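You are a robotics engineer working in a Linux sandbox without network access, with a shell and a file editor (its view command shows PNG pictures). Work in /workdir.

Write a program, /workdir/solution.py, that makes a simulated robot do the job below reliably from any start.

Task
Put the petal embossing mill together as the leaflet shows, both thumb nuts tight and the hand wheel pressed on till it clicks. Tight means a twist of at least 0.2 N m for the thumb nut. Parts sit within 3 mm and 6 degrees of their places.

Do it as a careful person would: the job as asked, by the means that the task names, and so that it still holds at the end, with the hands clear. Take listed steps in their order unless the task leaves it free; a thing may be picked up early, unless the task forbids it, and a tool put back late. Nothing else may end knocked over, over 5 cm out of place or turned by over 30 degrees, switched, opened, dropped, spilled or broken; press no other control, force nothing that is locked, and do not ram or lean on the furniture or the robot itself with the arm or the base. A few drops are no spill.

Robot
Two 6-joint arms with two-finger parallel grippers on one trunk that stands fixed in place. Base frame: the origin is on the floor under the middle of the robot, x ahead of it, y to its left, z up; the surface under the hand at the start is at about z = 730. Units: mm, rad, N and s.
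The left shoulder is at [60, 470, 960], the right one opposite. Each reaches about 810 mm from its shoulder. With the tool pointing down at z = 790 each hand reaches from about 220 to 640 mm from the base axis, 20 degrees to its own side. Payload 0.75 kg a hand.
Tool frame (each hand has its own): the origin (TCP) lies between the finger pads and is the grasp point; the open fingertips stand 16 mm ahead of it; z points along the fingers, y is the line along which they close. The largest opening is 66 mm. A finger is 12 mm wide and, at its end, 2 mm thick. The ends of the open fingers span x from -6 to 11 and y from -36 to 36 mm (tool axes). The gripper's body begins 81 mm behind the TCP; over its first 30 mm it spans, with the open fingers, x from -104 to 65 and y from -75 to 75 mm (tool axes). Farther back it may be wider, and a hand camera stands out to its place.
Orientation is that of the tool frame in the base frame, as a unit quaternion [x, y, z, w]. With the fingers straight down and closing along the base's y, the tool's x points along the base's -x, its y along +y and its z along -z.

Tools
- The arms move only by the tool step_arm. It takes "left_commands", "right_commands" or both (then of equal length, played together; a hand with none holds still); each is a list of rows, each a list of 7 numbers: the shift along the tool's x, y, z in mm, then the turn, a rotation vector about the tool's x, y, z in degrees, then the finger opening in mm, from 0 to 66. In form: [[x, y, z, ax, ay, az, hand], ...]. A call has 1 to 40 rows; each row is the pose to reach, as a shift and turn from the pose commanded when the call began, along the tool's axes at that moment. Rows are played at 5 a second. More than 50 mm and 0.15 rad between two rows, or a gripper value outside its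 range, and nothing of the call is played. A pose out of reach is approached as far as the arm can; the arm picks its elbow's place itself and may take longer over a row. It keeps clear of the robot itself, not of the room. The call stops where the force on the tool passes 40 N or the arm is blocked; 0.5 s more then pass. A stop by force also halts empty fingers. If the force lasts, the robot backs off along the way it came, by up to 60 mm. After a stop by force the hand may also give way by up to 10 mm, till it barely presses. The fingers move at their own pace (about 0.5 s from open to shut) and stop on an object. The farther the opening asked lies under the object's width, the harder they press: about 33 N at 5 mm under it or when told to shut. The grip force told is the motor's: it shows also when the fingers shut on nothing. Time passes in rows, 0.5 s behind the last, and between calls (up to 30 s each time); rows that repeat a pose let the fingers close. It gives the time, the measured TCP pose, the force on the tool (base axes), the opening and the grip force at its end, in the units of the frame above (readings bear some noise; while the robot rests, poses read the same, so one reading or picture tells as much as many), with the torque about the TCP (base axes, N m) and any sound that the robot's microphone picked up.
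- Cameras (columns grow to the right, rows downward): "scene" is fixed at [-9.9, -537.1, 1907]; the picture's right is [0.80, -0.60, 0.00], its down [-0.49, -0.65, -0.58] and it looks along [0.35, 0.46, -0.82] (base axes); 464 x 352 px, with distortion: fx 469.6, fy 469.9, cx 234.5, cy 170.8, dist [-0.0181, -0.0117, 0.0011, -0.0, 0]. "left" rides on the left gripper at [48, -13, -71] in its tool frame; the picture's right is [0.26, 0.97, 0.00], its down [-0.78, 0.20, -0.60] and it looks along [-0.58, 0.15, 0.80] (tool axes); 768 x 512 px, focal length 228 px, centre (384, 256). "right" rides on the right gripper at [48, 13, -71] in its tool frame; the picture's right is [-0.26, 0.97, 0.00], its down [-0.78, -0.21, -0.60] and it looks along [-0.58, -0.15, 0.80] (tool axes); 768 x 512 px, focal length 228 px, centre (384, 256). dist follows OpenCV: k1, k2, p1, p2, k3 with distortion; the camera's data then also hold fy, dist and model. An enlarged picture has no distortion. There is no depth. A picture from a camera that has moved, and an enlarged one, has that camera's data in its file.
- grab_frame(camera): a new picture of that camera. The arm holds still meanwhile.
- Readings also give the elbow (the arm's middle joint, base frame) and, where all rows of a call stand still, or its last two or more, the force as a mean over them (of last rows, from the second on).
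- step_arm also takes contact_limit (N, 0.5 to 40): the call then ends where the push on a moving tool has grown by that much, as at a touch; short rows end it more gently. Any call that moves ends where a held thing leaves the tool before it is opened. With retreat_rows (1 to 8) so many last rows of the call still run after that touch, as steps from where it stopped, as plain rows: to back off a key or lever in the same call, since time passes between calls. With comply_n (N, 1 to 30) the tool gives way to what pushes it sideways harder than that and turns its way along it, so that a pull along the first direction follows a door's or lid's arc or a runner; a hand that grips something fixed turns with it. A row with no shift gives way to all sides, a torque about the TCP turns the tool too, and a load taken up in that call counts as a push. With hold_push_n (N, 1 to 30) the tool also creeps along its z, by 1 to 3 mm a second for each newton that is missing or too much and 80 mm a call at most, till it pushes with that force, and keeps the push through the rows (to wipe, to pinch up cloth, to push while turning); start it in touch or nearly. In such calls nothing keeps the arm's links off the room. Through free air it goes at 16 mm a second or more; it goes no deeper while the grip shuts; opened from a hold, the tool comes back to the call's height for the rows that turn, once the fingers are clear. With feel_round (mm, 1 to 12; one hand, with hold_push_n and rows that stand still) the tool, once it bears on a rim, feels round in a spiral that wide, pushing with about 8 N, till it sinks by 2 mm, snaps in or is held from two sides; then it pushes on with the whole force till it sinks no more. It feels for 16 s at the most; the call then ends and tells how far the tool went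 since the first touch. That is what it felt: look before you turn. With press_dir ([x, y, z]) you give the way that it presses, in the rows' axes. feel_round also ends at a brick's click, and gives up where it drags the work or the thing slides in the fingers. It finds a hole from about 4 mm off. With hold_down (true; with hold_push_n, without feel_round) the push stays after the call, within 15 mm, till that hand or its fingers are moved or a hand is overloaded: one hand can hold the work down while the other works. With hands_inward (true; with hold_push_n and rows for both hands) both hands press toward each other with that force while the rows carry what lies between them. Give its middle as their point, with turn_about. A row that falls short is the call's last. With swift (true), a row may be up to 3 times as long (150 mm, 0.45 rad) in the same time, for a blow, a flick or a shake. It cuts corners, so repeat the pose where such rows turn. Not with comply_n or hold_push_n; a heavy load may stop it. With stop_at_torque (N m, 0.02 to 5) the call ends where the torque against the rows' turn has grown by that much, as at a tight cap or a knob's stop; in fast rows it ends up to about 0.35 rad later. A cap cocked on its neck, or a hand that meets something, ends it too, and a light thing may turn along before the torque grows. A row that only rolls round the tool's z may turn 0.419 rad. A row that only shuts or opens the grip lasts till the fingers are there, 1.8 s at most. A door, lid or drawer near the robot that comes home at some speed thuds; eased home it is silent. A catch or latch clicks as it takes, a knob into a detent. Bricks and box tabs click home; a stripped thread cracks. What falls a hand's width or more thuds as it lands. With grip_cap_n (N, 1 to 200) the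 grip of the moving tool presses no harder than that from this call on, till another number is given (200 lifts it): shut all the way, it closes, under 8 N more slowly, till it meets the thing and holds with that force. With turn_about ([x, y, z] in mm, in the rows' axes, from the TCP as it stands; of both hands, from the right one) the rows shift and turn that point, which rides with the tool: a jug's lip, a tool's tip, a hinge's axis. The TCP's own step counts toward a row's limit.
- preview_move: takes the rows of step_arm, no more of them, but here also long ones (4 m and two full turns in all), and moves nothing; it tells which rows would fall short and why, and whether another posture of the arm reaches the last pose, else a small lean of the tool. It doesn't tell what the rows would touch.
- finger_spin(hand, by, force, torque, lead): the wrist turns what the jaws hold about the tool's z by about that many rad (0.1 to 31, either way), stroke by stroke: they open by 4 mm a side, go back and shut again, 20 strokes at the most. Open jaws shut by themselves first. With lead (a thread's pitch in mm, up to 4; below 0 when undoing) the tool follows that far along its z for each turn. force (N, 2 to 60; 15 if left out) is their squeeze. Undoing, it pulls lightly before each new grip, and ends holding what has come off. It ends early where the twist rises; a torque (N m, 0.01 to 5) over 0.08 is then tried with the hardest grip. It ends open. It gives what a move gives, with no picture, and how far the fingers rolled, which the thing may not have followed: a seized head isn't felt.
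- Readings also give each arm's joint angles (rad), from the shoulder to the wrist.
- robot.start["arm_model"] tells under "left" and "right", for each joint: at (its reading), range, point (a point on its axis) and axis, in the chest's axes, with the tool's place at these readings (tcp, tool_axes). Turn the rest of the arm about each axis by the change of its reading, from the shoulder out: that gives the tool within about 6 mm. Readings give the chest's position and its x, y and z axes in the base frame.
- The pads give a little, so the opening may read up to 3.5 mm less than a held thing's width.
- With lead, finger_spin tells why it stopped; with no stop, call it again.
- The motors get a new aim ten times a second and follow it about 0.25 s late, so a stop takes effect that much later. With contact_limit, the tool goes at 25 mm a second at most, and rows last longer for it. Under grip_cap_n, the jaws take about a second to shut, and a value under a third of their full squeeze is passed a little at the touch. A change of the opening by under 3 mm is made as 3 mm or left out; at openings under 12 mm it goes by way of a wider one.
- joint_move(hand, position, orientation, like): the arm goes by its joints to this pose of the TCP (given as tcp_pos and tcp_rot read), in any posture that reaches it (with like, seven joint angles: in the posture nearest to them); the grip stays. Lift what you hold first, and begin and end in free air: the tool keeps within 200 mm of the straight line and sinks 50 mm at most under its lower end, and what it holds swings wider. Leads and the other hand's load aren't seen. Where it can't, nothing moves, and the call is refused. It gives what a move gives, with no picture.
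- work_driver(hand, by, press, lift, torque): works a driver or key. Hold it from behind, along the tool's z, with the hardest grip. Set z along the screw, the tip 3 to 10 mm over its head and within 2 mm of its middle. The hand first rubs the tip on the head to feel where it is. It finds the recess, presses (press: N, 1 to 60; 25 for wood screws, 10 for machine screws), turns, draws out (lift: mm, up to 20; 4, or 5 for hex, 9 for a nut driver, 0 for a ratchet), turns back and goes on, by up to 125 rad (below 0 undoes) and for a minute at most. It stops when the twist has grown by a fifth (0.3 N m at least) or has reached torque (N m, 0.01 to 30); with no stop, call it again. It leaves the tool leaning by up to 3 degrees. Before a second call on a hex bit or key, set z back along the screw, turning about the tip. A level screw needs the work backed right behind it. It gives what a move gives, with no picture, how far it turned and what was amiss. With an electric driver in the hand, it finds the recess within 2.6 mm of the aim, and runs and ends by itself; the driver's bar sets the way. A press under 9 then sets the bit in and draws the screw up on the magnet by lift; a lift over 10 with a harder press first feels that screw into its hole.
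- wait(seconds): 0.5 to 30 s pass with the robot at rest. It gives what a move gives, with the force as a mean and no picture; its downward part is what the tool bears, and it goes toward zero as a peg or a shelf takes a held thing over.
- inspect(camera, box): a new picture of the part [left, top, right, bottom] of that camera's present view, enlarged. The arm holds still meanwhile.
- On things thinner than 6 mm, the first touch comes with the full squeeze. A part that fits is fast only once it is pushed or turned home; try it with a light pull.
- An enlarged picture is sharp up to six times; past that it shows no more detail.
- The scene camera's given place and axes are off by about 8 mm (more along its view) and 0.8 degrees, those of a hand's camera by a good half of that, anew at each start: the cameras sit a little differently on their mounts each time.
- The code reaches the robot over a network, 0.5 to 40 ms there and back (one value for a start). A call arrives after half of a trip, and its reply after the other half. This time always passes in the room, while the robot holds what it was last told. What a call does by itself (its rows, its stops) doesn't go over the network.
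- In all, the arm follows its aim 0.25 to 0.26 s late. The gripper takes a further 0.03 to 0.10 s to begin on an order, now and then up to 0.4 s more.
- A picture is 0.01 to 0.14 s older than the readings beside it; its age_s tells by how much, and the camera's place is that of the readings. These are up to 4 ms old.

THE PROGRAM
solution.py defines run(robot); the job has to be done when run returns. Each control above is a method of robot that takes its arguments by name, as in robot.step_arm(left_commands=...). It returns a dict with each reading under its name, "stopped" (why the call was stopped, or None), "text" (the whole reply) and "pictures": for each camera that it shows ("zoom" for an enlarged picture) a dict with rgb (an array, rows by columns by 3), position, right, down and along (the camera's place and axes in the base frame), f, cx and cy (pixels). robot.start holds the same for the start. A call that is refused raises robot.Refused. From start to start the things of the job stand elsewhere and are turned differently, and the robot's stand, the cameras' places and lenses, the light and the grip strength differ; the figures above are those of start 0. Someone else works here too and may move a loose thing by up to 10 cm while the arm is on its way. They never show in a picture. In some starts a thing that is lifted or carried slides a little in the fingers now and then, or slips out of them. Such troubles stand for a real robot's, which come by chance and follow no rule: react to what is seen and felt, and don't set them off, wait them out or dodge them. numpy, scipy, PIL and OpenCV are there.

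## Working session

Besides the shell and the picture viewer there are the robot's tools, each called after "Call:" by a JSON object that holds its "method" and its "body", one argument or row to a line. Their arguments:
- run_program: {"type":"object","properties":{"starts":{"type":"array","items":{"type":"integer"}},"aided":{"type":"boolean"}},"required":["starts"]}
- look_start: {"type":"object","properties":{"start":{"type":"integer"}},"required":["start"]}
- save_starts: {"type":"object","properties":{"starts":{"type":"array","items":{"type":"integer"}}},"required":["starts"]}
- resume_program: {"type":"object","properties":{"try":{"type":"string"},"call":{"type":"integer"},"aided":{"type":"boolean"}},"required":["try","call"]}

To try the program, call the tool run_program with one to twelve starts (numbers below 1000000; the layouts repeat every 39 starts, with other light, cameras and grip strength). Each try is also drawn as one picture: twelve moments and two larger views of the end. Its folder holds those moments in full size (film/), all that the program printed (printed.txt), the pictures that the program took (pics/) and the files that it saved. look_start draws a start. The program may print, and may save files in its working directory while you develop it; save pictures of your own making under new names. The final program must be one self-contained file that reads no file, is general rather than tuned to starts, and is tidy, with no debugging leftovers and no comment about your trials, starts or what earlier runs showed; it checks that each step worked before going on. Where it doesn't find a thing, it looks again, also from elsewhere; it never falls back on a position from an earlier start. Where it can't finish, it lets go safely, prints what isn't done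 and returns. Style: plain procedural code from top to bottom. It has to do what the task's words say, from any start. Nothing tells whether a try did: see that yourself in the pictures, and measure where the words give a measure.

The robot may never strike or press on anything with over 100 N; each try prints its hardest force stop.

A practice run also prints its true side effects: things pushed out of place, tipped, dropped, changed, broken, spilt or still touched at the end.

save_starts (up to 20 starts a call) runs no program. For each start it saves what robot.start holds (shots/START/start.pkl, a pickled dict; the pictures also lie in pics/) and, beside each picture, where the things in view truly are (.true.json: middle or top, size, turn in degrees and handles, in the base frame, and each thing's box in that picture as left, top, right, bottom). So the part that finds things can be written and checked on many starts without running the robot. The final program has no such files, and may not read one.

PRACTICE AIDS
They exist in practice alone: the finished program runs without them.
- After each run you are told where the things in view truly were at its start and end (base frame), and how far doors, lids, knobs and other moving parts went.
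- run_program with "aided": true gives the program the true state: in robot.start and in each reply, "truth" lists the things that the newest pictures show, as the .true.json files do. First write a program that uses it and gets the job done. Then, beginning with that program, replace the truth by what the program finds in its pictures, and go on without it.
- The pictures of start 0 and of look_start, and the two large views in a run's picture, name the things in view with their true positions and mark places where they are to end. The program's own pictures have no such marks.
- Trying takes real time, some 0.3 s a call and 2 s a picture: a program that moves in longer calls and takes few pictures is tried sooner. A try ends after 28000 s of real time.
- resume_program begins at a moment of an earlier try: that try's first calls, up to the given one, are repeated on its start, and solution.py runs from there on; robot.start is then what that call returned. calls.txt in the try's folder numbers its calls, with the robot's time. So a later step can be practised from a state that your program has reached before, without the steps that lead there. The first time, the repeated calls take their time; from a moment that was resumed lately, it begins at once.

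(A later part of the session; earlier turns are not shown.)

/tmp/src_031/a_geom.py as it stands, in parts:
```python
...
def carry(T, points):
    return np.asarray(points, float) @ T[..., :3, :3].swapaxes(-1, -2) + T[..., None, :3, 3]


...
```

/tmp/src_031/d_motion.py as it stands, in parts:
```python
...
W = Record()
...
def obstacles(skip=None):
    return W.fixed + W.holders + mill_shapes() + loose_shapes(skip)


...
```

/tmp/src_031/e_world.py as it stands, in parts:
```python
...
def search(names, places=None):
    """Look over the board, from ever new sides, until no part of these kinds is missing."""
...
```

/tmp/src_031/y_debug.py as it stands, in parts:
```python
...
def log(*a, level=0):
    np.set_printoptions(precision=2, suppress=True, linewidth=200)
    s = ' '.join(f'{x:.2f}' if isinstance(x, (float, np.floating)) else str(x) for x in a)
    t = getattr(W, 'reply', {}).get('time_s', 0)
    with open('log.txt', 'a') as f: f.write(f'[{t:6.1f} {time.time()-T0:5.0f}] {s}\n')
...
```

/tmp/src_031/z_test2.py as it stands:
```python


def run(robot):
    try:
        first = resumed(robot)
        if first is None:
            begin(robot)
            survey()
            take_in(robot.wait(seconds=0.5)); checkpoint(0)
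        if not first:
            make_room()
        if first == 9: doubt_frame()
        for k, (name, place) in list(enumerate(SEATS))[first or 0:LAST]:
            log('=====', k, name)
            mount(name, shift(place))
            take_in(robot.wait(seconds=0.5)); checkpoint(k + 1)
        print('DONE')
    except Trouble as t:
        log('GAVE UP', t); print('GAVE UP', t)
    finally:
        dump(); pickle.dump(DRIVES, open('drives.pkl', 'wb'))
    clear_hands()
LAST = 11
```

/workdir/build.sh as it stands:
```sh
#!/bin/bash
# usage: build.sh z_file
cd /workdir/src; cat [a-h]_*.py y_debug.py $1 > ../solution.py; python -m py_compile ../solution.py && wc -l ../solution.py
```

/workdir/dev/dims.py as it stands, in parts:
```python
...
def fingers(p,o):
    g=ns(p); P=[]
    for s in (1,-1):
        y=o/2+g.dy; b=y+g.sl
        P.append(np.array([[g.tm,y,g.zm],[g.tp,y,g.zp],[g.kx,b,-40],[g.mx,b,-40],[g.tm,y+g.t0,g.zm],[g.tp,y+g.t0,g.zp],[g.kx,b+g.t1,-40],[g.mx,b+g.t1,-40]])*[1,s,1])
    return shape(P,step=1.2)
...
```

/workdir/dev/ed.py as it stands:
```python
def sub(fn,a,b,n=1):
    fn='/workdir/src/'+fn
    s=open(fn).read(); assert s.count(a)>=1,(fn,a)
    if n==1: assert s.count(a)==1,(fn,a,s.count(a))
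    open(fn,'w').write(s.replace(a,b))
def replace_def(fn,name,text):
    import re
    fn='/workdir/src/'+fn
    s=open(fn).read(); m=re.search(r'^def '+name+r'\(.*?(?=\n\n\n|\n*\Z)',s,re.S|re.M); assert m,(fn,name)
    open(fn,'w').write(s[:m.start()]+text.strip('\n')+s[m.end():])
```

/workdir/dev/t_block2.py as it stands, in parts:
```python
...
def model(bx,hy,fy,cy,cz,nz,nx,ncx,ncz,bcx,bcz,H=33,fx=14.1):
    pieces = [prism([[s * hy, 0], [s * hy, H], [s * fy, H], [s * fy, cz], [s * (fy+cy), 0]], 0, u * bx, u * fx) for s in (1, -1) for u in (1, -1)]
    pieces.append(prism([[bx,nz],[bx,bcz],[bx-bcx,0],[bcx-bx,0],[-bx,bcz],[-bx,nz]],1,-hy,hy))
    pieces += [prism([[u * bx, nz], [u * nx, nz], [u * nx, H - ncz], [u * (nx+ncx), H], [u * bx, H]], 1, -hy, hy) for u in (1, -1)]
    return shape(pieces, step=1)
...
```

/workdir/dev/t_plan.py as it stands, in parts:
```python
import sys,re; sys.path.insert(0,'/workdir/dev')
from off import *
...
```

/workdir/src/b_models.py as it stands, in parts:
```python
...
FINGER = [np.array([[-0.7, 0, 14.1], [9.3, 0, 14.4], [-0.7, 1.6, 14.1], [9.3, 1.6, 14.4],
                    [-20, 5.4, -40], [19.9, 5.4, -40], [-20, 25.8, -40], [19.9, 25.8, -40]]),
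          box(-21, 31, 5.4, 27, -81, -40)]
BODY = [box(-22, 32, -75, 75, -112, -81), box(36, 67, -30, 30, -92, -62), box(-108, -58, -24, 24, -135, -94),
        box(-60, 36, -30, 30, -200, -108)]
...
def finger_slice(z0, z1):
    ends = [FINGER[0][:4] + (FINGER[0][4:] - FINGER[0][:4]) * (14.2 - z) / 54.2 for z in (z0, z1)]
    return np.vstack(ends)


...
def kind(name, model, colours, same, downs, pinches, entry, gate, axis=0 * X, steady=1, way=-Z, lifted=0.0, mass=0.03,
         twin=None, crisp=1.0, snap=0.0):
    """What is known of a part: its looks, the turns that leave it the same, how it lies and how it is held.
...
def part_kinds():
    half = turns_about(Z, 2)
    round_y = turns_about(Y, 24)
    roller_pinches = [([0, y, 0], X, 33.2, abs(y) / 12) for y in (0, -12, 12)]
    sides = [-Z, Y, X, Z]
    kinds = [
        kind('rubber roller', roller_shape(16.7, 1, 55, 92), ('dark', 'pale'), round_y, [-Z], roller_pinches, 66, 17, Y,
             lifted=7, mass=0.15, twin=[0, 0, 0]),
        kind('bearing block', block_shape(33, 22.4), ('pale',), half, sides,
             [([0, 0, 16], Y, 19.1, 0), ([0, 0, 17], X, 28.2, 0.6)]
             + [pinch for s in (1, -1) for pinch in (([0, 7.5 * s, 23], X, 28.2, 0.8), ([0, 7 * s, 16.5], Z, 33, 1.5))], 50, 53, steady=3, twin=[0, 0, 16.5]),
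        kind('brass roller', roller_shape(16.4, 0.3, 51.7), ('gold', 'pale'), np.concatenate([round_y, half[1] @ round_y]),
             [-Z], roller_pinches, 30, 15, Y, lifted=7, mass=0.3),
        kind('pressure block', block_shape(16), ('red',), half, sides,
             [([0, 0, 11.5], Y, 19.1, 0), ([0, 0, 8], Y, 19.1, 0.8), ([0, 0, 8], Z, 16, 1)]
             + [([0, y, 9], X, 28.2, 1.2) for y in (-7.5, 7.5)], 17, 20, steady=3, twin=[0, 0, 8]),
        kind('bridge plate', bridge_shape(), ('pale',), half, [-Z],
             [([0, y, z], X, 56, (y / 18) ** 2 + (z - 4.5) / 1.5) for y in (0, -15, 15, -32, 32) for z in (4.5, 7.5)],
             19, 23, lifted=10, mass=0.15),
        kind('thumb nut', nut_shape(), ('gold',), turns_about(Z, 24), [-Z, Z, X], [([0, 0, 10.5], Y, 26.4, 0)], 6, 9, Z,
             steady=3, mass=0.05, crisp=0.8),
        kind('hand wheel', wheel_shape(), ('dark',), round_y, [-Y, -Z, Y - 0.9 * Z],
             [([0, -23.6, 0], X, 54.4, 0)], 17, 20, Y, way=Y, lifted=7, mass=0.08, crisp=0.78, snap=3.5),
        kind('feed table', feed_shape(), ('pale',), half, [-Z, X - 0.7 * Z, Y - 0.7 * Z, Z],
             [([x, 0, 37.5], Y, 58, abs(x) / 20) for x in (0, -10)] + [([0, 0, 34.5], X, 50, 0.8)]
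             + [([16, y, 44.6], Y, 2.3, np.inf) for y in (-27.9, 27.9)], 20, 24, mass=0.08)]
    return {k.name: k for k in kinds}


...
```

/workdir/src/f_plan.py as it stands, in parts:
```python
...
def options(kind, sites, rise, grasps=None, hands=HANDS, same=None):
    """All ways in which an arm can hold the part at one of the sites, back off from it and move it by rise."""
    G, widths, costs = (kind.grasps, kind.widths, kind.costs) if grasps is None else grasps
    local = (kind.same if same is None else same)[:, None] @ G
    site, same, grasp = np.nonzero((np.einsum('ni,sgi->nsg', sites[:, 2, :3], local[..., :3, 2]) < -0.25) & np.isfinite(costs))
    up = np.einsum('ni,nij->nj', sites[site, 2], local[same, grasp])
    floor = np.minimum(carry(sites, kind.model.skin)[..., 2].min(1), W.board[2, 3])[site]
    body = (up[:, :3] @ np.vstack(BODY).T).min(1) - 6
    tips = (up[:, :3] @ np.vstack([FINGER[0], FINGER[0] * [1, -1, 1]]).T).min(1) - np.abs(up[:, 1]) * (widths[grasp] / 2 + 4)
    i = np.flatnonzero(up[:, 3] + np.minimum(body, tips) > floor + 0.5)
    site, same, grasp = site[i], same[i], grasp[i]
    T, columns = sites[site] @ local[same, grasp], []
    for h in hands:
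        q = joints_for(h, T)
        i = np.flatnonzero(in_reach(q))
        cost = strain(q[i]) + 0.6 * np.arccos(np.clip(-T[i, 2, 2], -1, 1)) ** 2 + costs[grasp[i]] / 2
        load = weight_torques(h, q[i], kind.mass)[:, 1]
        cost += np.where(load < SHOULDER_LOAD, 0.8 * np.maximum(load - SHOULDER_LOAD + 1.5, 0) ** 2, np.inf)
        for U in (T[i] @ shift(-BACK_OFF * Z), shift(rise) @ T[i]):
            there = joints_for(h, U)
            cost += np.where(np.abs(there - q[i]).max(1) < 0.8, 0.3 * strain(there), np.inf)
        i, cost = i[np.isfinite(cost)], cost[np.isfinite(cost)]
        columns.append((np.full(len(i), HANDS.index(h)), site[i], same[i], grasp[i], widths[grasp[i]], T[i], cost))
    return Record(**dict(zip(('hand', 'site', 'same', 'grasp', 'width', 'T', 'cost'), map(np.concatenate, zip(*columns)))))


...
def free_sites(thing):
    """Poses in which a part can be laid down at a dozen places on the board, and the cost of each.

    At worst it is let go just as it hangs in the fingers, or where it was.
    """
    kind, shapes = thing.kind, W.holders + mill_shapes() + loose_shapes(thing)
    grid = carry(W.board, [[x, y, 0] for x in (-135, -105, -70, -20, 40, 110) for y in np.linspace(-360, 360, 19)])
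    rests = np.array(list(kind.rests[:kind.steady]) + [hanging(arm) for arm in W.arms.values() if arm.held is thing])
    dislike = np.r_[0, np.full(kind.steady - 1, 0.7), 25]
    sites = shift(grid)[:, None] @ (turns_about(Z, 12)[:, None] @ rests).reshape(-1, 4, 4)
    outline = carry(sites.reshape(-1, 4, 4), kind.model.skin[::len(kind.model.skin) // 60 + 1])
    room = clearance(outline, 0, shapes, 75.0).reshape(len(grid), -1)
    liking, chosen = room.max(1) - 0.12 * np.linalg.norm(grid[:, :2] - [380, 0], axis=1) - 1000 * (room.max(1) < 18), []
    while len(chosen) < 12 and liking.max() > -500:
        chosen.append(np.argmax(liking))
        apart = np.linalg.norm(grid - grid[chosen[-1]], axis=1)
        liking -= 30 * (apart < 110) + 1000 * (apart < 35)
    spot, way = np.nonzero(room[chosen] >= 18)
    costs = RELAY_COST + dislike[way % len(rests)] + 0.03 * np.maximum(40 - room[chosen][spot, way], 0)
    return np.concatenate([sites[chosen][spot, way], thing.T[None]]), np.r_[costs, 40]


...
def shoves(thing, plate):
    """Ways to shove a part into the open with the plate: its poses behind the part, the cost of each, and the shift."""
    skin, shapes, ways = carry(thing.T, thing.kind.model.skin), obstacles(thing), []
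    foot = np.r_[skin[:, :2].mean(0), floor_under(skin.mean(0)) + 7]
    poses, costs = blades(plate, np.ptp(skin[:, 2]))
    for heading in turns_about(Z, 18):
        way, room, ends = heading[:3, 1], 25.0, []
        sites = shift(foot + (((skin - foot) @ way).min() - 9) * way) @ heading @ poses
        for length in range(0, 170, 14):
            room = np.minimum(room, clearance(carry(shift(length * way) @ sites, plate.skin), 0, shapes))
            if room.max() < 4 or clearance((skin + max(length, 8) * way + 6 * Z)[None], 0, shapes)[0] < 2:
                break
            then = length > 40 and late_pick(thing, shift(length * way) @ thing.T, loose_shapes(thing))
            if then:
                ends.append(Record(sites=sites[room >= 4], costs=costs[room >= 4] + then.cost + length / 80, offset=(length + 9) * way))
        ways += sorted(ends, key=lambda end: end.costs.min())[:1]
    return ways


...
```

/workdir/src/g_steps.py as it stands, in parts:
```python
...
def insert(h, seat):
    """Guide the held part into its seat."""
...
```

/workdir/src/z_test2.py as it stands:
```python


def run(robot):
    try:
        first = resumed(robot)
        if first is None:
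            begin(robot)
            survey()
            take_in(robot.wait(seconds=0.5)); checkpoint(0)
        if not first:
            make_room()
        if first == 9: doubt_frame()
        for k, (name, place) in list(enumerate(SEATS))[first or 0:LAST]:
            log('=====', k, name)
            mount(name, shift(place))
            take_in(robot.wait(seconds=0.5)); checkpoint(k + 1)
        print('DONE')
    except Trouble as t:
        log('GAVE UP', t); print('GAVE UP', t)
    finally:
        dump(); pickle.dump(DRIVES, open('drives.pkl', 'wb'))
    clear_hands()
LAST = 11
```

```bash
cd /workdir; python3 - <<'E'
import sys; sys.path.insert(0,'/workdir/dev')
from ed import *
sub('b_models.py',"""[([0, y, z], X, 56, (y / 18) ** 2 + (z - 4.5) / 1.5) for y in (0, -15, 15, -32, 32) for z in (4.5, 7.5)],
             19, 23, lifted=10, mass=0.15),""",
"""[([0, y, z], X, 56, (y / 18) ** 2 + cost) for y in (0, -15, 15, -32, 32) for z, cost in ((4.5, 0), (7.5, 2), (9.3, 5))],
             19, 23, lifted=10, mass=0.15),""")
sub('f_plan.py',"""    body = (up[:, :3] @ np.vstack(BODY).T).min(1) - 6
    tips = (up[:, :3] @ np.vstack([FINGER[0], FINGER[0] * [1, -1, 1]]).T).min(1) - np.abs(up[:, 1]) * (widths[grasp] / 2 + 4)
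""","""    body = (up[:, :3] @ np.vstack(BODY).T).min(1) - 7
    tips = (np.c_[up[:, 0], -np.abs(up[:, 1]), up[:, 2]] @ finger_slice(15.5, -40).T).min(1) - np.abs(up[:, 1]) * (widths[grasp] / 2 + 5)
""")
E
./build.sh z_test2.py; cd dev; time python3 t_rake.py 28 28c s3 40 63 103 163
```

```text
2140 ../solution.py
28 pressure block ways [([0.0, 163.0], 3.2), ([-0.0, -149.0], 4.3), ([61.0, -166.0], 6.4)] 2s
   value [ inf 9.37] [ 0 42] 1s
   pick left 20.4 0
   pick right 16.3 1
   shove 9.0 [  -0. -149.    0.] tool z [ 0.29  0.88 -0.38] plate [ 0.08  0.25 -0.97] q [ 0.56  1.13  0.83  1.45  0.67 -1.71] load 12.2 2s
28c pressure block ways [([0.0, 163.0], 3.2), ([-87.0, -103.0], 3.0), ([-37.0, -101.0], 4.2), ([-0.0, -149.0], 4.3), ([51.0, -140.0], 5.4)] 3s
   value [ inf 8.13] [ 0 74] 2s
   pick left 19.0 0
   pick right 14.9 2
   shove 7.6 [ -36.6  -100.55    0.  ] tool z [ 0.33  0.91 -0.26] plate [ 0.13  0.36 -0.92] q [ 0.54  1.15  0.91  1.78  0.69 -2.02] load 12.1 2s
s3 pressure block ways [([0.0, 163.0], 4.3), ([-51.0, 140.0], 4.5), ([-114.0, -136.0], 3.0), ([-41.0, -114.0], 2.2), ([-0.0, -107.0], 2.3), ([46.0, -127.0], 2.7)] 3s
   value [11.89  5.63] [10 82] 4s
   pick left 14.3 1
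   shove 10.3 [  0. 163.   0.] tool z [ 0.27 -0.82 -0.5 ] plate [-0.08  0.25  0.97] q [0.53 1.16 0.65 1.06 0.73 1.73] load 12.5 0s
40 pressure block ways [([-117.0, -67.0], 2.4), ([-69.0, -82.0], 2.1), ([-32.0, -87.0], 2.4), ([-0.0, -107.0], 2.9)] 2s
   value [inf  6.] [ 0 82] 1s
   pick left 20.5 0
   pick right 16.2 2
   shove 4.8 [-68.78 -81.97   0.  ] tool z [ 0.59  0.71 -0.38] plate [-0.25 -0.29  0.92] q [0.51 1.05 1.   1.73 0.34 1.26] load 12.1 2s
63 pressure block ways [([-56.0, 153.0], 5.1), ([-141.0, -81.0], 3.3), ([-87.0, -103.0], 2.2), ([-37.0, -101.0], 2.2), ([-0.0, -121.0], 2.6), ([51.0, -140.0], 4.9)] 3s
   value [ inf 4.92] [  0 140] 4s
   pick left 16.0 0
   pick right 11.9 3
   shove 4.6 [ -86.78 -103.42    0.  ] tool z [ 0.59  0.71 -0.38] plate [-0.17 -0.2   0.97] q [ 0.57  1.01  1.09  1.97  0.3  -2.11] load 11.9 2s
103 pressure block ways [([0.0, 177.0], 4.8), ([-61.0, 166.0], 4.8), ([-117.0, -67.0], 2.9), ([-87.0, -103.0], 2.1), ([-32.0, -87.0], 2.0), ([-0.0, -79.0], 2.4), ([22.0, -61.0], 3.4)] 3s
   value [ inf 5.25] [  0 166] 6s
   pick left 16.0 0
   pick right 11.9 4
   shove 5.3 [-31.81 -87.39   0.  ] tool z [ 0.32  0.87 -0.38] plate [-0.09 -0.24  0.97] q [ 0.5   1.13  0.89  1.5   0.66 -1.81] load 12.1 2s
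163 pressure block ways [([0.0, 177.0], 3.6), ([-56.0, 153.0], 4.7), ([-105.0, -125.0], 2.9), ([-46.0, -127.0], 2.4), ([-0.0, -149.0], 2.6), ([56.0, -153.0], 3.7)] 3s
   value [10.57  5.99] [16 86] 3s
   pick left 12.8 1
   shove 9.0 [  0. 177.   0.] tool z [ 0.27 -0.82 -0.5 ] plate [ 0.08 -0.25 -0.97] q [ 0.55  1.14  0.67  1.04  0.71 -1.32] load 12.4 0s
real	0m57.379s
user	1m45.864s
sys	0m3.650s
```

```bash
cd /workdir; cat dev/cp.py dev/lg.sh; sed 's/^LAST = 11/LAST = 0/' src/z_test2.py > src/z_test3.py; ./build.sh z_test3.py; python3 dev/cp.py 031_start23 031_start28 029_start3
```

```text
import sys,re
for run in sys.argv[1:]:
    calls=[l.split() for l in open(f'/workdir/runs/{run}/calls.txt') if l[0].isdigit()]
    for m in re.finditer(r'CHECKPOINT (\d+) time ([\d.]+)', open(f'/workdir/runs/{run}/log.txt').read()):
        print(run,'checkpoint',m[1],'call',[c[0] for c in calls if c[3]=='wait' and abs(float(c[1])-float(m[2]))<0.06])
    r=open('/workdir/dev/resume.txt').read().split()
    open('/workdir/dev/resume.txt','w').write(' '.join([run]+[x for x in r if x!=run]))
#!/bin/bash
grep "=====\|TROUBLE\|pushed\| seat \|stopped\|plan \|gripped\|bring\|GAVE\|SOUND\|strokes\|CHECKPOINT 0" /workdir/runs/$1/log.txt | grep -v "show\|direct" | sed -e 's/np.float64//g' -e 's/  */ /g' | cut -c1-${2:-170}
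2140 ../solution.py
031_start23 checkpoint 0 call ['65']
031_start23 checkpoint 1 call ['127']
031_start23 checkpoint 2 call ['170']
031_start23 checkpoint 3 call ['217']
031_start23 checkpoint 4 call ['281']
031_start23 checkpoint 5 call ['321']
031_start23 checkpoint 6 call ['425']
031_start23 checkpoint 7 call ['470']
031_start23 checkpoint 8 call ['677']
031_start28 checkpoint 0 call ['72']
031_start28 checkpoint 1 call ['107']
031_start28 checkpoint 2 call ['191']
031_start28 checkpoint 3 call ['275']
031_start28 checkpoint 4 call ['333']
031_start28 checkpoint 5 call ['374']
029_start3 checkpoint 0 call ['55']
029_start3 checkpoint 1 call ['94']
029_start3 checkpoint 2 call ['137']
029_start3 checkpoint 3 call ['180']
029_start3 checkpoint 4 call ['215']
029_start3 checkpoint 5 call ['270']
```

Call:
{"method": "resume_program", "body": {
  "try": "031_start23",
  "call": 65
}}

```text
start 23: the program ran to its end; ended at 285 s after 61 calls; force stops 0; side effects: none; picture: runs/032_start23/film.png
truly, at the start (base frame, mm): rubber roller middle [440.0, 311.0, 763.0], turned 139.0 degrees; brass vein roller middle [440.0, -260.0, 763.0], turned -178.0 degrees; bearing block middle [516.0, 339.0, 755.0], turned 52.0 degrees; pressure block middle [372.0, 157.0, 747.0], turned -58.0 degrees; bearing block middle [452.0, -136.0, 755.0], turned -134.0 degrees; pressure block middle [718.0, -289.0, 739.0], turned -50.0 degrees; bridge plate middle [620.0, 300.0, 753.0], turned -90.0 degrees; feed table middle [651.0, -87.0, 761.0], turned -3.0 degrees; thumb nut middle [353.0, 220.0, 742.0], turned -104.0 degrees; thumb nut middle [679.0, 95.0, 746.0], turned -93.0 degrees; hand wheel middle [600.0, -306.0, 773.0], turned 90.0 degrees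; mill frame middle [546.0, 30.0, 806.0], turned -90.0 degrees; purple craft board middle [530.0, 30.0, 751.0], turned -90.0 degrees
truly, at the end (base frame, mm): rubber roller middle [440.0, 311.0, 763.0], turned 84.0 degrees; brass vein roller middle [440.0, -260.0, 763.0], turned 18.0 degrees; pressure block middle [372.0, 157.0, 747.0], turned -58.0 degrees; bearing block middle [452.0, -136.0, 755.0], turned -134.0 degrees; pressure block middle [718.0, -289.0, 739.0], turned -50.0 degrees; bridge plate middle [498.0, 183.0, 743.0], turned 30.0 degrees; feed table middle [400.0, -23.0, 754.0], turned 19.0 degrees; thumb nut middle [353.0, 220.0, 742.0], turned -104.0 degrees; thumb nut middle [634.0, 145.0, 746.0], turned -73.0 degrees; hand wheel middle [600.0, -306.0, 773.0], turned 90.0 degrees
DONE
```

Call:
{"method": "resume_program", "body": {
  "try": "031_start28",
  "call": 72
}}

```text
start 28: the program ran to its end; ended at 297 s after 73 calls; force stops 0; side effects: none; picture: runs/033_start28/film.png
truly, at the start (base frame, mm): rubber roller middle [390.0, 360.0, 763.0], turned 135.0 degrees; brass vein roller middle [390.0, -210.0, 763.0], turned 177.0 degrees; bearing block middle [289.0, 347.0, 739.0], turned -86.0 degrees; pressure block middle [634.0, 350.0, 747.0], turned 115.0 degrees; bearing block middle [339.0, -202.0, 755.0], turned -111.0 degrees; pressure block middle [594.0, 20.0, 747.0], turned 5.0 degrees; bridge plate middle [570.0, 350.0, 753.0], turned -90.0 degrees; feed table middle [527.0, -84.0, 761.0], turned 88.0 degrees; thumb nut middle [587.0, 217.0, 746.0], turned -29.0 degrees; thumb nut middle [497.0, -174.0, 746.0], turned 122.0 degrees; hand wheel middle [550.0, -256.0, 773.0], turned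 90.0 degrees; mill frame middle [496.0, 80.0, 806.0], turned -90.0 degrees; purple craft board middle [480.0, 80.0, 751.0], turned -90.0 degrees
truly, at the end (base frame, mm): brass vein roller middle [390.0, -210.0, 763.0], turned 60.0 degrees; bearing block middle [339.0, -202.0, 755.0], turned -111.0 degrees; pressure block middle [571.0, -88.0, 747.0], turned -113.0 degrees; bridge plate middle [347.0, 42.0, 743.0], turned -90.0 degrees; feed table middle [527.0, -84.0, 761.0], turned 88.0 degrees; thumb nut middle [497.0, -174.0, 746.0], turned 122.0 degrees; hand wheel middle [550.0, -256.0, 773.0], turned 90.0 degrees; teal painting shirt middle [572.0, -679.0, 762.0], its own corners (two of the hem, then the upper outer ends) [[651.0, -675.0, 731.0], [579.0, -683.0, 731.0], [523.0, -581.0, 731.0], [627.0, -756.0, 731.0]], the middle of its top edge [488.0, -657.0, 735.0], 20% lying open
DONE
```

```bash
cd /workdir; for r in 032_start23 033_start28; do grep -v "settle\|   arrive\|advance" runs/$r/log.txt | sed 's/np.float64//g;s/  */ /g' | cut -c1-190 | grep -v "show" ; done; ls runs/032_start23/show* | tail -1; python3 - <<'E'
import cv2,numpy as np,re
ims=[]
for r in ('032_start23','033_start28'):
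    L=open(f'/workdir/runs/{r}/log.txt').read(); n=int(re.search(r'show (\d+) v\d+ shoved',L)[1])
    ims.append(np.hstack([cv2.resize(cv2.imread(f'/workdir/runs/{r}/show_{k:03d}.jpg'),(768,512)) for k in (n-1,n)]))
cv2.imwrite('/tmp/m.jpg',np.vstack(ims))
E
```

```text
[ 170.9 177] resumed 031_start23 0
[ 170.9 178] hemmed in feed table [649.16 -90.75 736.65]
[ 170.9 178] direct feed table None seat [0.44 1.37]
[ 170.9 178] rough 1.72
[ 170.9 178] pick plan right 1.72 rough True width 8.00 tool z [ 0.21 0.66 -0.72] x [0.21 0.68 0.7 ] q [0.43 1.06 0.95 0.8 0.75 1.72]
[ 190.5 199] seen again [0.2 3.96 4.01] [ 1.37 0.27 -0.23]
[ 192.2 202] seen again [-0.12 -0.57 0.51] [-0.16 0.4 0.1 ]
[ 198.1 209] gripped 1.80 of 8.00 32.80
[ 199.8 213] grip 0.76 False [ 3.28 -0.19 2.53] [1.07 5.12 0.54] opening 1.80
[ 199.8 213] relay plan 4.15 [391.21 -10.23 739.38] up [-0. 0. 1.]
[ 204.6 224] grip 0.84 True [-0.01 -0.12 -0.15] [-0.85 -0.34 -0.23] opening 1.80
[ 213.7 240] hemmed in thumb nut [674.45 96.44 739.89]
[ 213.7 240] direct thumb nut None seat [0.44 0.3 ]
[ 213.7 241] rough 26.75
[ 213.7 251] direct bridge plate ('left', (5.261886501742992)) seat [4.22 inf]
[ 213.7 251] pick plan left 5.26 rough False width 56 tool z [ 0.02 -0.6 -0.8 ] x [-0. -0.8 0.6] q [0.08 1.04 1.03 0.7 1.1 1.37]
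[ 235.1 273] seen again [ 0.9 -2.93 4.24] [-0.71 1.02 -0.08]
[ 236.8 277] seen again [-0. 0.12 -0.26] [-0.15 0.09 0. ]
[ 241.1 283] gripped 55.40 of 56 32.90
[ 242.8 288] grip 0.95 True [0.07 0.06 0.29] [-0.15 0.01 0.21] opening 55.40
[ 242.8 288] shove 4.50 [-50.78 60.52 0. ] tool z [ 0.62 -0.74 -0.26] plate [ 0.25 -0.29 -0.92] q [ 0.43 1.07 1.13 2.17 0.51 -2.32]
[ 250.1 302] grip 0.95 True [0.14 0.03 0.19] [ 0.13 -0.1 0.05] opening 55.40
[ 257.1 317] shoved [0.83 0.9 1.71]
[ 259.0 323] relay plan 28.25 [502.72 189.33 786.18] up [-0. -0.61 0.79]
[ 265.4 337] found thumb nut [630.17 147.08 748.41] up [0. 0. 1.] yaw -165.00
[ 265.4 338] grip 0.95 True [-0.17 -0.04 -0.14] [ 0.02 -0.15 0.11] opening 55.40
[ 177.8 177] resumed 031_start28 0
[ 177.8 178] hemmed in pressure block [601.77 15.56 738.73]
[ 177.8 179] direct pressure block None seat [0.71 1.11]
[ 177.8 180] rough 33.30
[ 177.8 183] direct bridge plate None seat [ inf 9.37]
[ 177.8 183] pick plan left 20.38 rough False width 56 tool z [-0. -0. -1.] x [ 0. 1. -0.] q [ 0.24 0.86 1.2 -0.02 1.11 -1.31]
[ 200.0 205] seen again [ 0.6 1.35 -0.33] [ 0.57 -0.5 0.05]
[ 201.6 208] seen again [-0.13 -0.03 0.14] [-0.07 0.31 0. ]
[ 213.2 222] gripped 55.50 of 56 27.00
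[ 214.9 227] grip 0.97 True [0.13 0.17 0.5 ] [-0.36 -0.11 -0.09] opening 55.50
[ 214.9 228] relay plan 20.00 [350.8 78.15 739.15] up [-0. 0. 1.]
[ 221.1 242] grip 0.95 True [-0.01 0. 0.06] [-0.08 -0. -0.02] opening 55.50
[ 231.0 258] direct bridge plate ('right', (16.324807698005543)) seat [ inf 9.37]
[ 231.0 258] pick plan right 16.32 rough False width 56 tool z [-0. 0.61 -0.79] x [-0. 0.79 0.61] q [0.95 0.87 1.4 0.9 0.48 1.79]
[ 240.2 271] seen again [-1.3 0.47 1.94] [-0. 0.4 0.1]
[ 241.9 274] seen again [-0.09 -0.07 -0.31] [ 0.17 -0.11 -0.01]
[ 247.7 282] gripped 55.50 of 56 27.00
[ 249.4 286] grip 0.96 True [0.36 0.09 0.63] [ 0.06 0.17 -0.09] opening 55.50
[ 249.4 286] shove 8.99 [ -0. -149. 0.] tool z [ 0.28 0.88 -0.38] plate [ 0.08 0.25 -0.97] q [ 0.55 1.14 0.83 1.45 0.67 -1.71]
[ 257.3 300] grip 0.86 True [ 0.02 -0.06 0.25] [-0.45 0.06 -0.27] opening 55.50
[ 266.2 318] shoved [-0.01 0.19 1.5 ]
[ 268.2 323] relay plan 6.29 [350.74 38.15 739.15] up [-0. 0. 1.]
[ 276.4 337] grip 0.94 True [ 0.06 0.03 -0.15] [ 0.28 -0.21 0.2 ] opening 55.50
[ 289.0 358] found pressure block [575.98 -90.6 747.08] up [-0. -0. 1.] yaw -23.08
runs/032_start23/show_010.jpg
```

View /tmp/m.jpg

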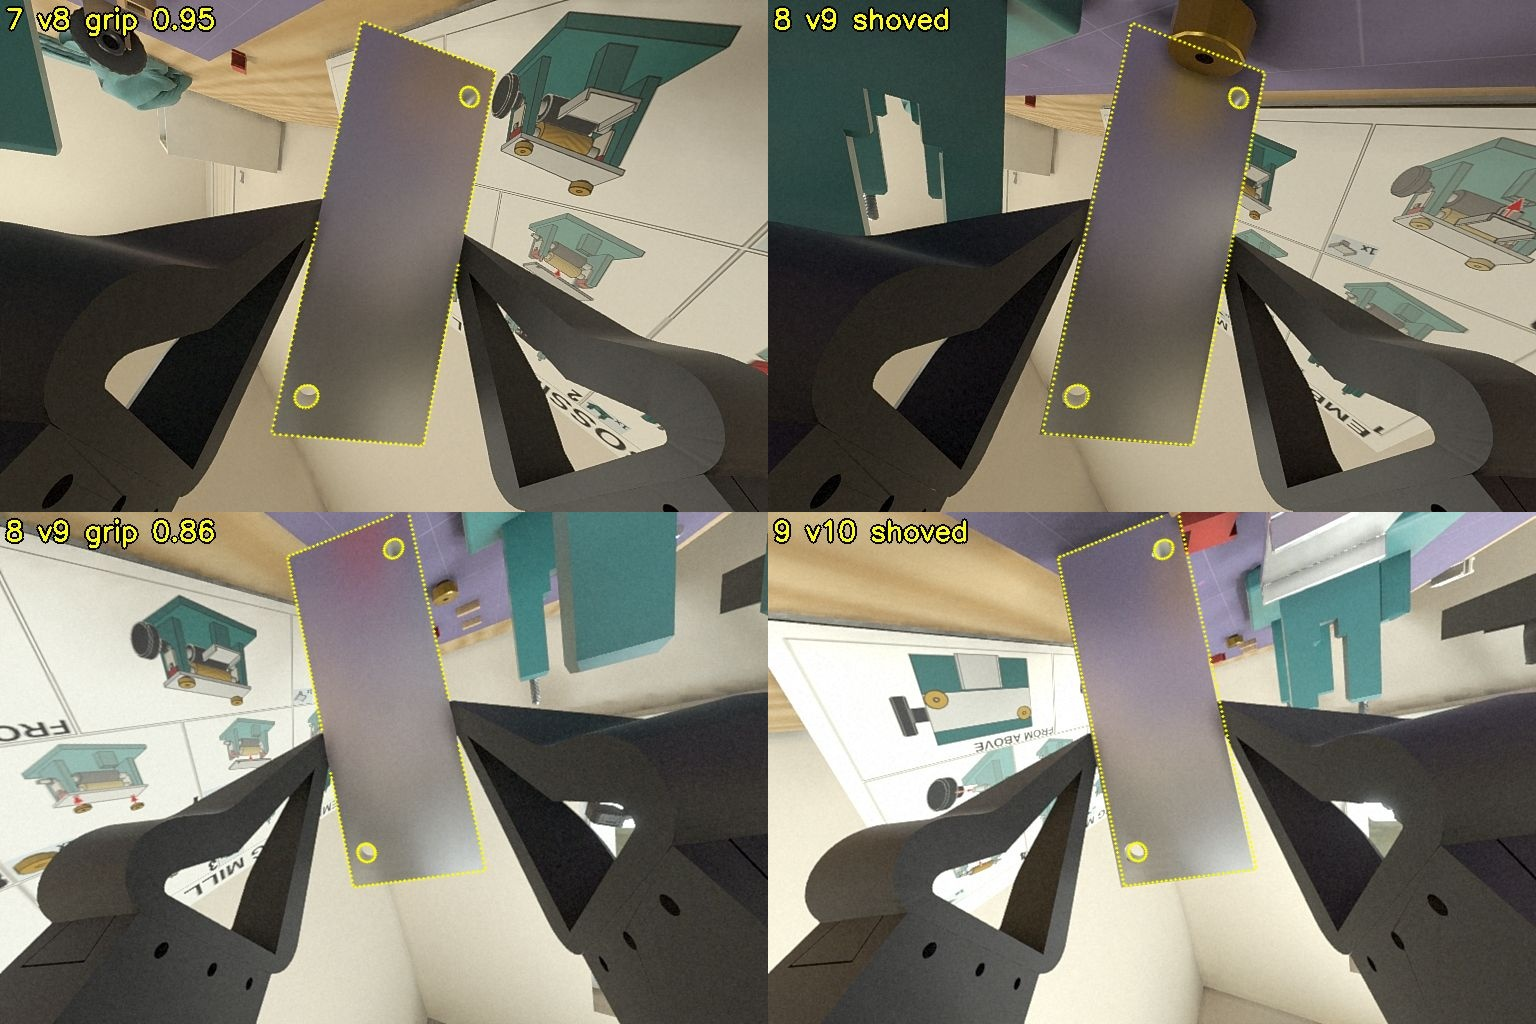

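View /workdir/runs/033_start28/film.png

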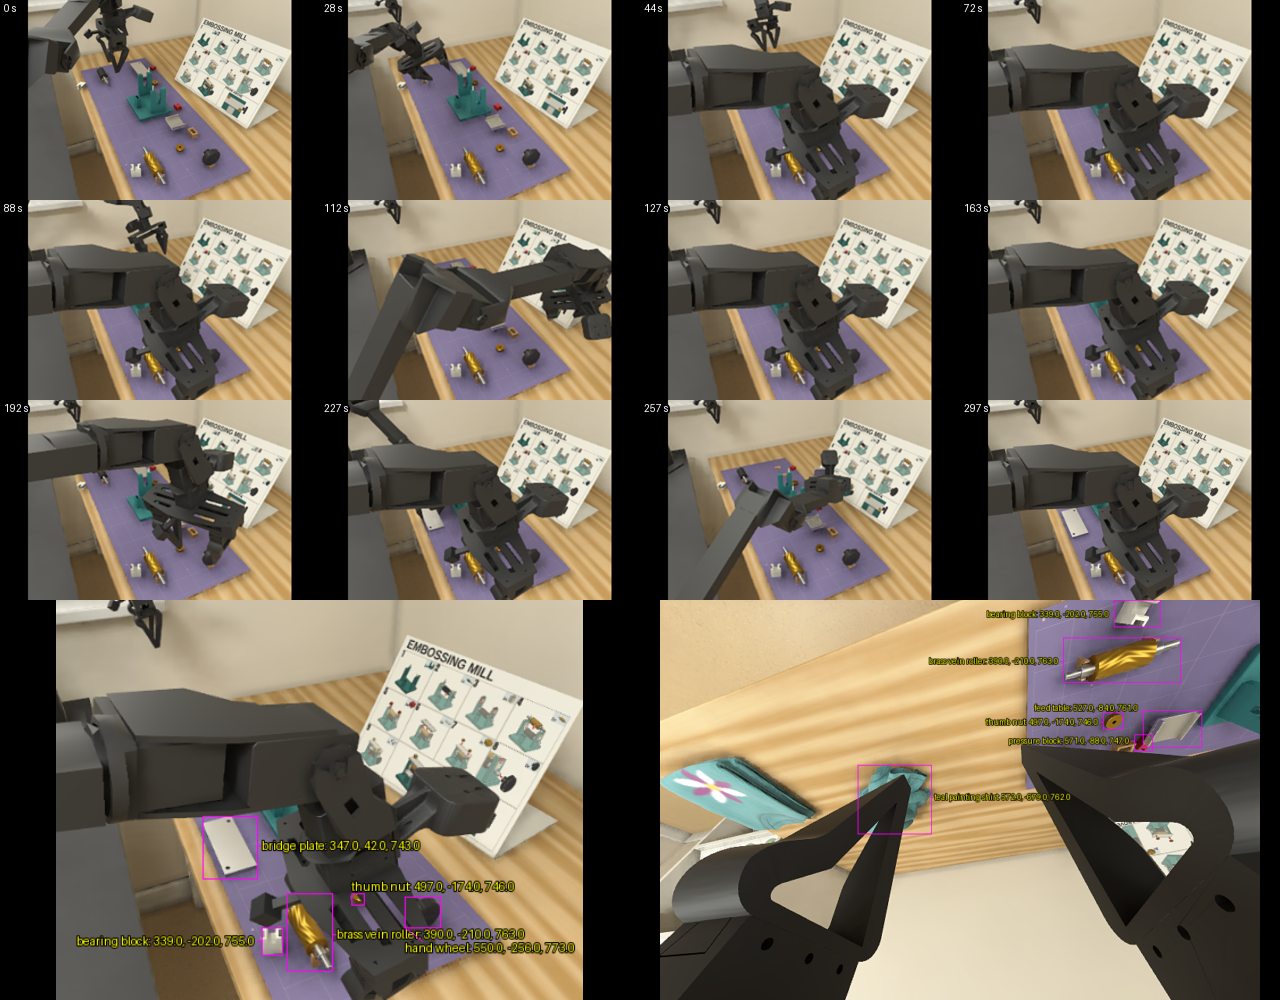

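```bash
cd /workdir; python3 - <<'E'
import sys; sys.path.insert(0,'/workdir/dev')
from ed import *
sub('f_plan.py',"np.r_[costs, 40]","np.r_[costs, 14]")
sub('f_plan.py',"At worst it is let go just as it hangs in the fingers, or where it was.","At worst it is put back where it was, or let go just as it hangs in the fingers.")
sub('f_plan.py',"carry(thing.T, thing.kind.model.skin), obstacles(thing), []","carry(thing.T, thing.kind.model.skin), obstacles(thing) + W.leaflet, []")
E
sed -n 367,421p runs/031_start23/log.txt | grep -v "advance\|arrive" | sed 's/np.float64//g;s/  */ /g' | cut -c1-170; grep "found pressure" runs/031_start23/log.txt | head -3;  for s in 20 21 22 24 25 26 27 13 8 47; do echo == $s; grep TROUBLE runs/031_start$s/log.txt | cut -c1-110; done
```

```text
[ 475.1 790] ===== 5 pressure block
[ 475.1 790] direct pressure block None seat [3.88 1.54]
[ 475.1 791] pick plan right 2.96 rough True width 32.00 tool z [ 0.49 0.37 -0.79] x [0.63 0.48 0.61] q [0.21 1.11 0.93 0.48 0.56 2.27]
[ 494.6 811] show 96 v100 again 0.73 0.73
[ 494.6 811] settle [483, 428] [(0.69), (0.68)]
[ 494.6 811] seen again [-0.8 -4.91 2.84] [ 0.28 -0.03 -0.29]
[ 496.3 814] show 97 v101 again 0.72 0.72
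[ 496.3 814] settle [458, 521] [(0.61), (0.63)]
[ 496.3 814] seen again [ 1.93 1.39 -1.23] [-56.54 158.68 7.37]
[ 496.3 814] TROUBLE the pressure block lies differently now
[ 496.3 814] direct pressure block None seat [3.88 1.54]
[ 496.3 815] pick plan right 2.06 rough True width 32.00 tool z [ 0.54 0.39 -0.74] x [0.65 0.37 0.67] q [0.19 1.07 1.03 0.65 0.45 2.18]
[ 499.0 819] show 98 v102 again 0.63 0.63
[ 499.0 819] settle [152, 160] [(0.5), (0.49)]
[ 499.0 819] seen again [-2.34 -0.2 0.15] [-0.32 12.13 2.67]
[ 499.0 819] TROUBLE the pressure block lies differently now
[ 499.0 819] direct pressure block None seat [3.88 1.54]
[ 499.0 820] pick plan right 1.59 rough True width 32.00 tool z [ 0.46 0.42 -0.78] x [0.72 0.33 0.61] q [0.18 1.1 0.93 0.57 0.6 2.34]
[ 501.5 823] show 99 v103 again 0.72 0.72
[ 501.5 823] settle [461, 612] [(0.7), (0.77)]
[ 501.5 823] seen again [ 0.49 -1.07 1.08] [-62.59 168.03 13.62]
[ 501.5 823] TROUBLE the pressure block lies differently now
[ 501.5 824] direct pressure block None seat [3.88 1.54]
[ 501.5 824] pick plan right 2.03 rough True width 32.00 tool z [ 0.5 0.35 -0.79] x [0.65 0.45 0.61] q [0.21 1.08 0.97 0.46 0.52 2.3 ]
[ 504.5 828] show 100 v104 again 0.75 0.75
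[ 504.5 828] settle [522, 427] [(0.72), (0.69)]
[ 504.5 828] seen again [ 0.05 -0.24 -0.13] [0.42 0.18 0.18]
[ 506.1 831] show 101 v105 again 0.73 0.73
[ 506.1 831] settle [457, 461] [(0.58), (0.58)]
[ 506.1 831] seen again [ 1.02 1.14 -0.7 ] [ 6.67 -5.26 0.64]
[ 514.1 841] gripped 29.70 of 32.00 33.20
[ 515.8 845] show 102 v106 grip 0.22
[ 515.8 845] grip 0.22 False [ 3.03 1.5 -4.8 ] [ 0.07 11.59 -0.1 ] opening 29.70
[ 515.8 846] relay plan 13.10 [ 499.01 -129.46 748.93] up [-0. -1. 0.]
[ 529.6 869] show 103 v108 grip 0.31
[ 529.6 869] grip 0.31 False [-11.74 2.62 -7.69] [ 0.13 10.87 0.23] opening 29.70
[ 538.8 883] direct pressure block None seat [3.88 1.54]
[ 538.8 883] pick plan right 12.83 rough False width 28.20 tool z [ 0.14 -0. -0.99] x [-0.99 -0. -0.14] q [ 0.69 0.93 1.11 -0.15 0.99 0.68]
[ 549.8 896] show 104 v109 again 0.00 0.00
[ 551.0 900] show 105 v111 pressur 0.82 0.82
[ 551.0 900] settle [642, 436] [(0.8), (0.69)]
[ 551.0 900] found pressure block [ 497.23 -185.14 750.36] up [ 0.01 -1. 0. ] yaw -92.66
[ 551.0 900] TROUBLE the pressure block is not where it was
[ 551.0 901] direct pressure block None seat [3.88 1.54]
[ 551.0 901] pick plan right 8.38 rough False width 16.00 tool z [ 0.03 0.6 -0.8 ] x [0.04 0.8 0.6 ] q [0.36 0.78 1.61 0.93 0.72 1.17]
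[ 558.2 910] show 106 v112 again 0.84 0.84
[  60.3   111] found pressure block [367.01 157.58 746.82] up [ 0. -0.  1.] yaw 32.00
[  82.4   143] found pressure block [ 715.44 -285.32  739.86] up [-0.   -1.    0.01] yaw -70.23
[ 551.0   900] found pressure block [ 497.23 -185.14  750.36] up [ 0.01 -1.    0.  ] yaw -92.66
== 20
== 21
== 22
== 24
[ 447.6   774] TROUBLE the pressure block lies differently now
[ 459.0   787] TROUBLE the pressure block lies differently now
== 25
[1119.4  2185] TROUBLE the feed table is not where it was
== 26
== 27
[1031.3  2000] TROUBLE there is no way to take the hand wheel
== 13
[ 157.6   233] TROUBLE the left arm was stopped: stopped in row 4 (left hand): the held thing left the tool; t
[ 279.7   459] TROUBLE the bearing block is not where it was
[ 552.7   917] TROUBLE the left arm was stopped: stopped in row 6 (left hand): the held thing left the tool; t
== 8
[1033.9  2034] TROUBLE the right arm was stopped: stopped in row 5 (right hand): the held thing left the tool;
== 47
```

```bash
cd /workdir; python3 dev/mont.py 2>&1 | head -3; cat dev/mont.py; python3 - <<'E'
import cv2,numpy as np
f=lambda r,k: cv2.resize(cv2.imread(f'/workdir/runs/{r}/show_{k:03d}.jpg'),(540,360))
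r='031_start23'
cv2.imwrite('/tmp/m.jpg',np.vstack([np.hstack([f(r,k) for k in ks]) for ks in ((96,97,98),(99,100,101),(102,103,105))]))
E
grep -n -B8 -A14 "no way to take the hand wheel" runs/031_start27/log.txt | sed 's/np.float64//g;s/  */ /g' | cut -c1-170; grep -B6 "lies differently" runs/031_start24/log.txt | sed 's/np.float64//g;s/  */ /g' | cut -c1-170
```

```text
import cv2,numpy as np
def mont(ims,cols,fn,w=None):
    if w: ims=[cv2.resize(i,(w,int(w*i.shape[0]/i.shape[1])),interpolation=cv2.INTER_AREA) for i in ims]
    H=max(i.shape[0] for i in ims); W=max(i.shape[1] for i in ims)
    rows=(len(ims)+cols-1)//cols
    M=np.zeros((H*rows,W*cols,3),np.uint8)
    for k,i in enumerate(ims): M[k//cols*H:k//cols*H+i.shape[0],k%cols*W:k%cols*W+i.shape[1]]=i
    cv2.imwrite(fn,M)
def bgr(p,tag=None,g=0.75):
    im=(255*(p['rgb'][:,:,::-1]/255.)**g).astype(np.uint8).copy()
    if tag: cv2.putText(im,tag,(5,20),0,0.6,(0,255,255),1,cv2.LINE_AA)
    return im
def plots(panels,fn,cols=3,w=440,h=300):
    ims=[]
    for title,curves in panels:
        im=np.full((h,w,3),255,np.uint8)
        xs=np.concatenate([np.asarray(c[0],float) for c in curves]); ys=np.concatenate([np.asarray(c[1],float) for c in curves])
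        x0,x1,y0,y1=xs.min(),xs.max()+1e-9,ys.min(),ys.max()+1e-9
        f=lambda x,y:(int(45+(x-x0)/(x1-x0)*(w-55)),int(h-22-(y-y0)/(y1-y0)*(h-45)))
        for k in range(5):
            x=x0+(x1-x0)*k/4; y=y0+(y1-y0)*k/4
            cv2.line(im,f(x,y0),f(x,y1),(225,225,225)); cv2.line(im,f(x0,y),f(x1,y),(225,225,225))
            cv2.putText(im,f'{x:.3g}',(f(x,y0)[0]-18,h-6),0,0.38,(0,0,0),1,cv2.LINE_AA); cv2.putText(im,f'{y:.3g}',(1,f(x0,y)[1]+4),0,0.38,(0,0,0),1,cv2.LINE_AA)
        for c,col in zip(curves,[(200,0,0),(0,0,220),(0,150,0),(0,140,220),(150,0,150),(100,100,100)]*3):
            P=[f(x,y) for x,y in zip(c[0],c[1])]
            if len(c)<3: cv2.polylines(im,[np.array(P)],False,col,1,cv2.LINE_AA)
            for p in P: cv2.circle(im,p,2,col,-1)
        cv2.putText(im,title,(50,15),0,0.5,(0,0,0),1,cv2.LINE_AA); ims.append(im)
    mont(ims,cols,fn)
708-[1029.9 1985] show 193 v176 frame 0.69
709-[1029.9 1985] frame left 0.69 [ 0.09 -0.31 0.43] [ 0.11 -0.32 0.01] 0.74
710-[1029.9 1985] frame seen True
711-[1029.9 1985] show 194 v175 seat 0.93
712-[1029.9 1985] seat thumb nut 0.93 [-0.49 -0.2 0.78] [0.07 0.18 0. ] True True
713-[1031.3 1986] CHECKPOINT 9 time 1031.30
714-[1031.3 1986] ===== 9 hand wheel
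715-[1031.3 1987] direct hand wheel None seat [ inf 0.13]
716:[1031.3 2000] TROUBLE there is no way to take the hand wheel
717-[1031.3 2000] search: a place is out of sight
718-[1047.7 2015] holder at [294.42 412.56 750.62] 97.20
719-[1092.2 2066] show 195 v183 hand wh 0.84 0.84
720-[1092.2 2066] settle [371] [(0.8)]
721-[1092.2 2066] found hand wheel [ 455.3 -256.87 776.45] up [-0.07 0.04 1. ] yaw -0.14
722-[1092.2 2067] direct hand wheel ('right', (0.3808399974574095)) seat [ inf 0.13]
723-[1092.2 2067] pick plan right 0.38 rough False width 54.40 tool z [-0.06 0.3 -0.95] x [-0.02 -0.95 -0.3 ] q [ 0.33 0.57 1.74 0.46 0.85 -1.48]
724-[1104.3 2080] show 196 v184 again 0.99 0.99
725-[1104.3 2080] settle [550] [(0.92)]
726-[1104.3 2080] seen again [-0.84 -1.72 -2.37] [-0.36 -0.19 0.08]
727-[1106.0 2083] show 197 v185 again 0.95 0.95
728-[1106.0 2083] settle [959] [(0.86)]
729-[1106.0 2083] seen again [-0.09 0. 0.13] [ 0.05 -0.17 -0.02]
730-[1107.8 2085] arrive [ 1.04 -0.32 1.16] [ 0.05 -0.17 0.1 ]
[ 445.9 770] show 106 v107 again 0.80 0.80
[ 445.9 770] settle [580, 521] [(0.77), (0.73)]
[ 445.9 770] seen again [-2.29 3.04 3.31] [0.63 0.43 0.37]
[ 447.6 774] show 107 v108 again 0.77 0.77
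[ 447.6 774] settle [663, 682] [(0.62), (0.62)]
[ 447.6 774] seen again [ 0.13 -0.37 0.66] [ -26.06 -177.95 -2.79]
[ 447.6 774] TROUBLE the pressure block lies differently now
[ 447.6 774] direct pressure block None seat [1.01 2.47]
[ 447.6 775] pick plan right 9.59 rough False width 16.00 tool z [ 0.1 0.72 -0.69] x [-0.1 -0.68 -0.73] q [ 0.2 1.05 1.13 1. 0.9 -1.84]
[ 459.0 787] show 108 v109 again 0.64 0.64
[ 459.0 787] settle [342, 580] [(0.62), (0.74)]
[ 459.0 787] seen again [ 0.46 -0.18 -1.17] [ 25.72 177.63 2.31]
[ 459.0 787] TROUBLE the pressure block lies differently now
```

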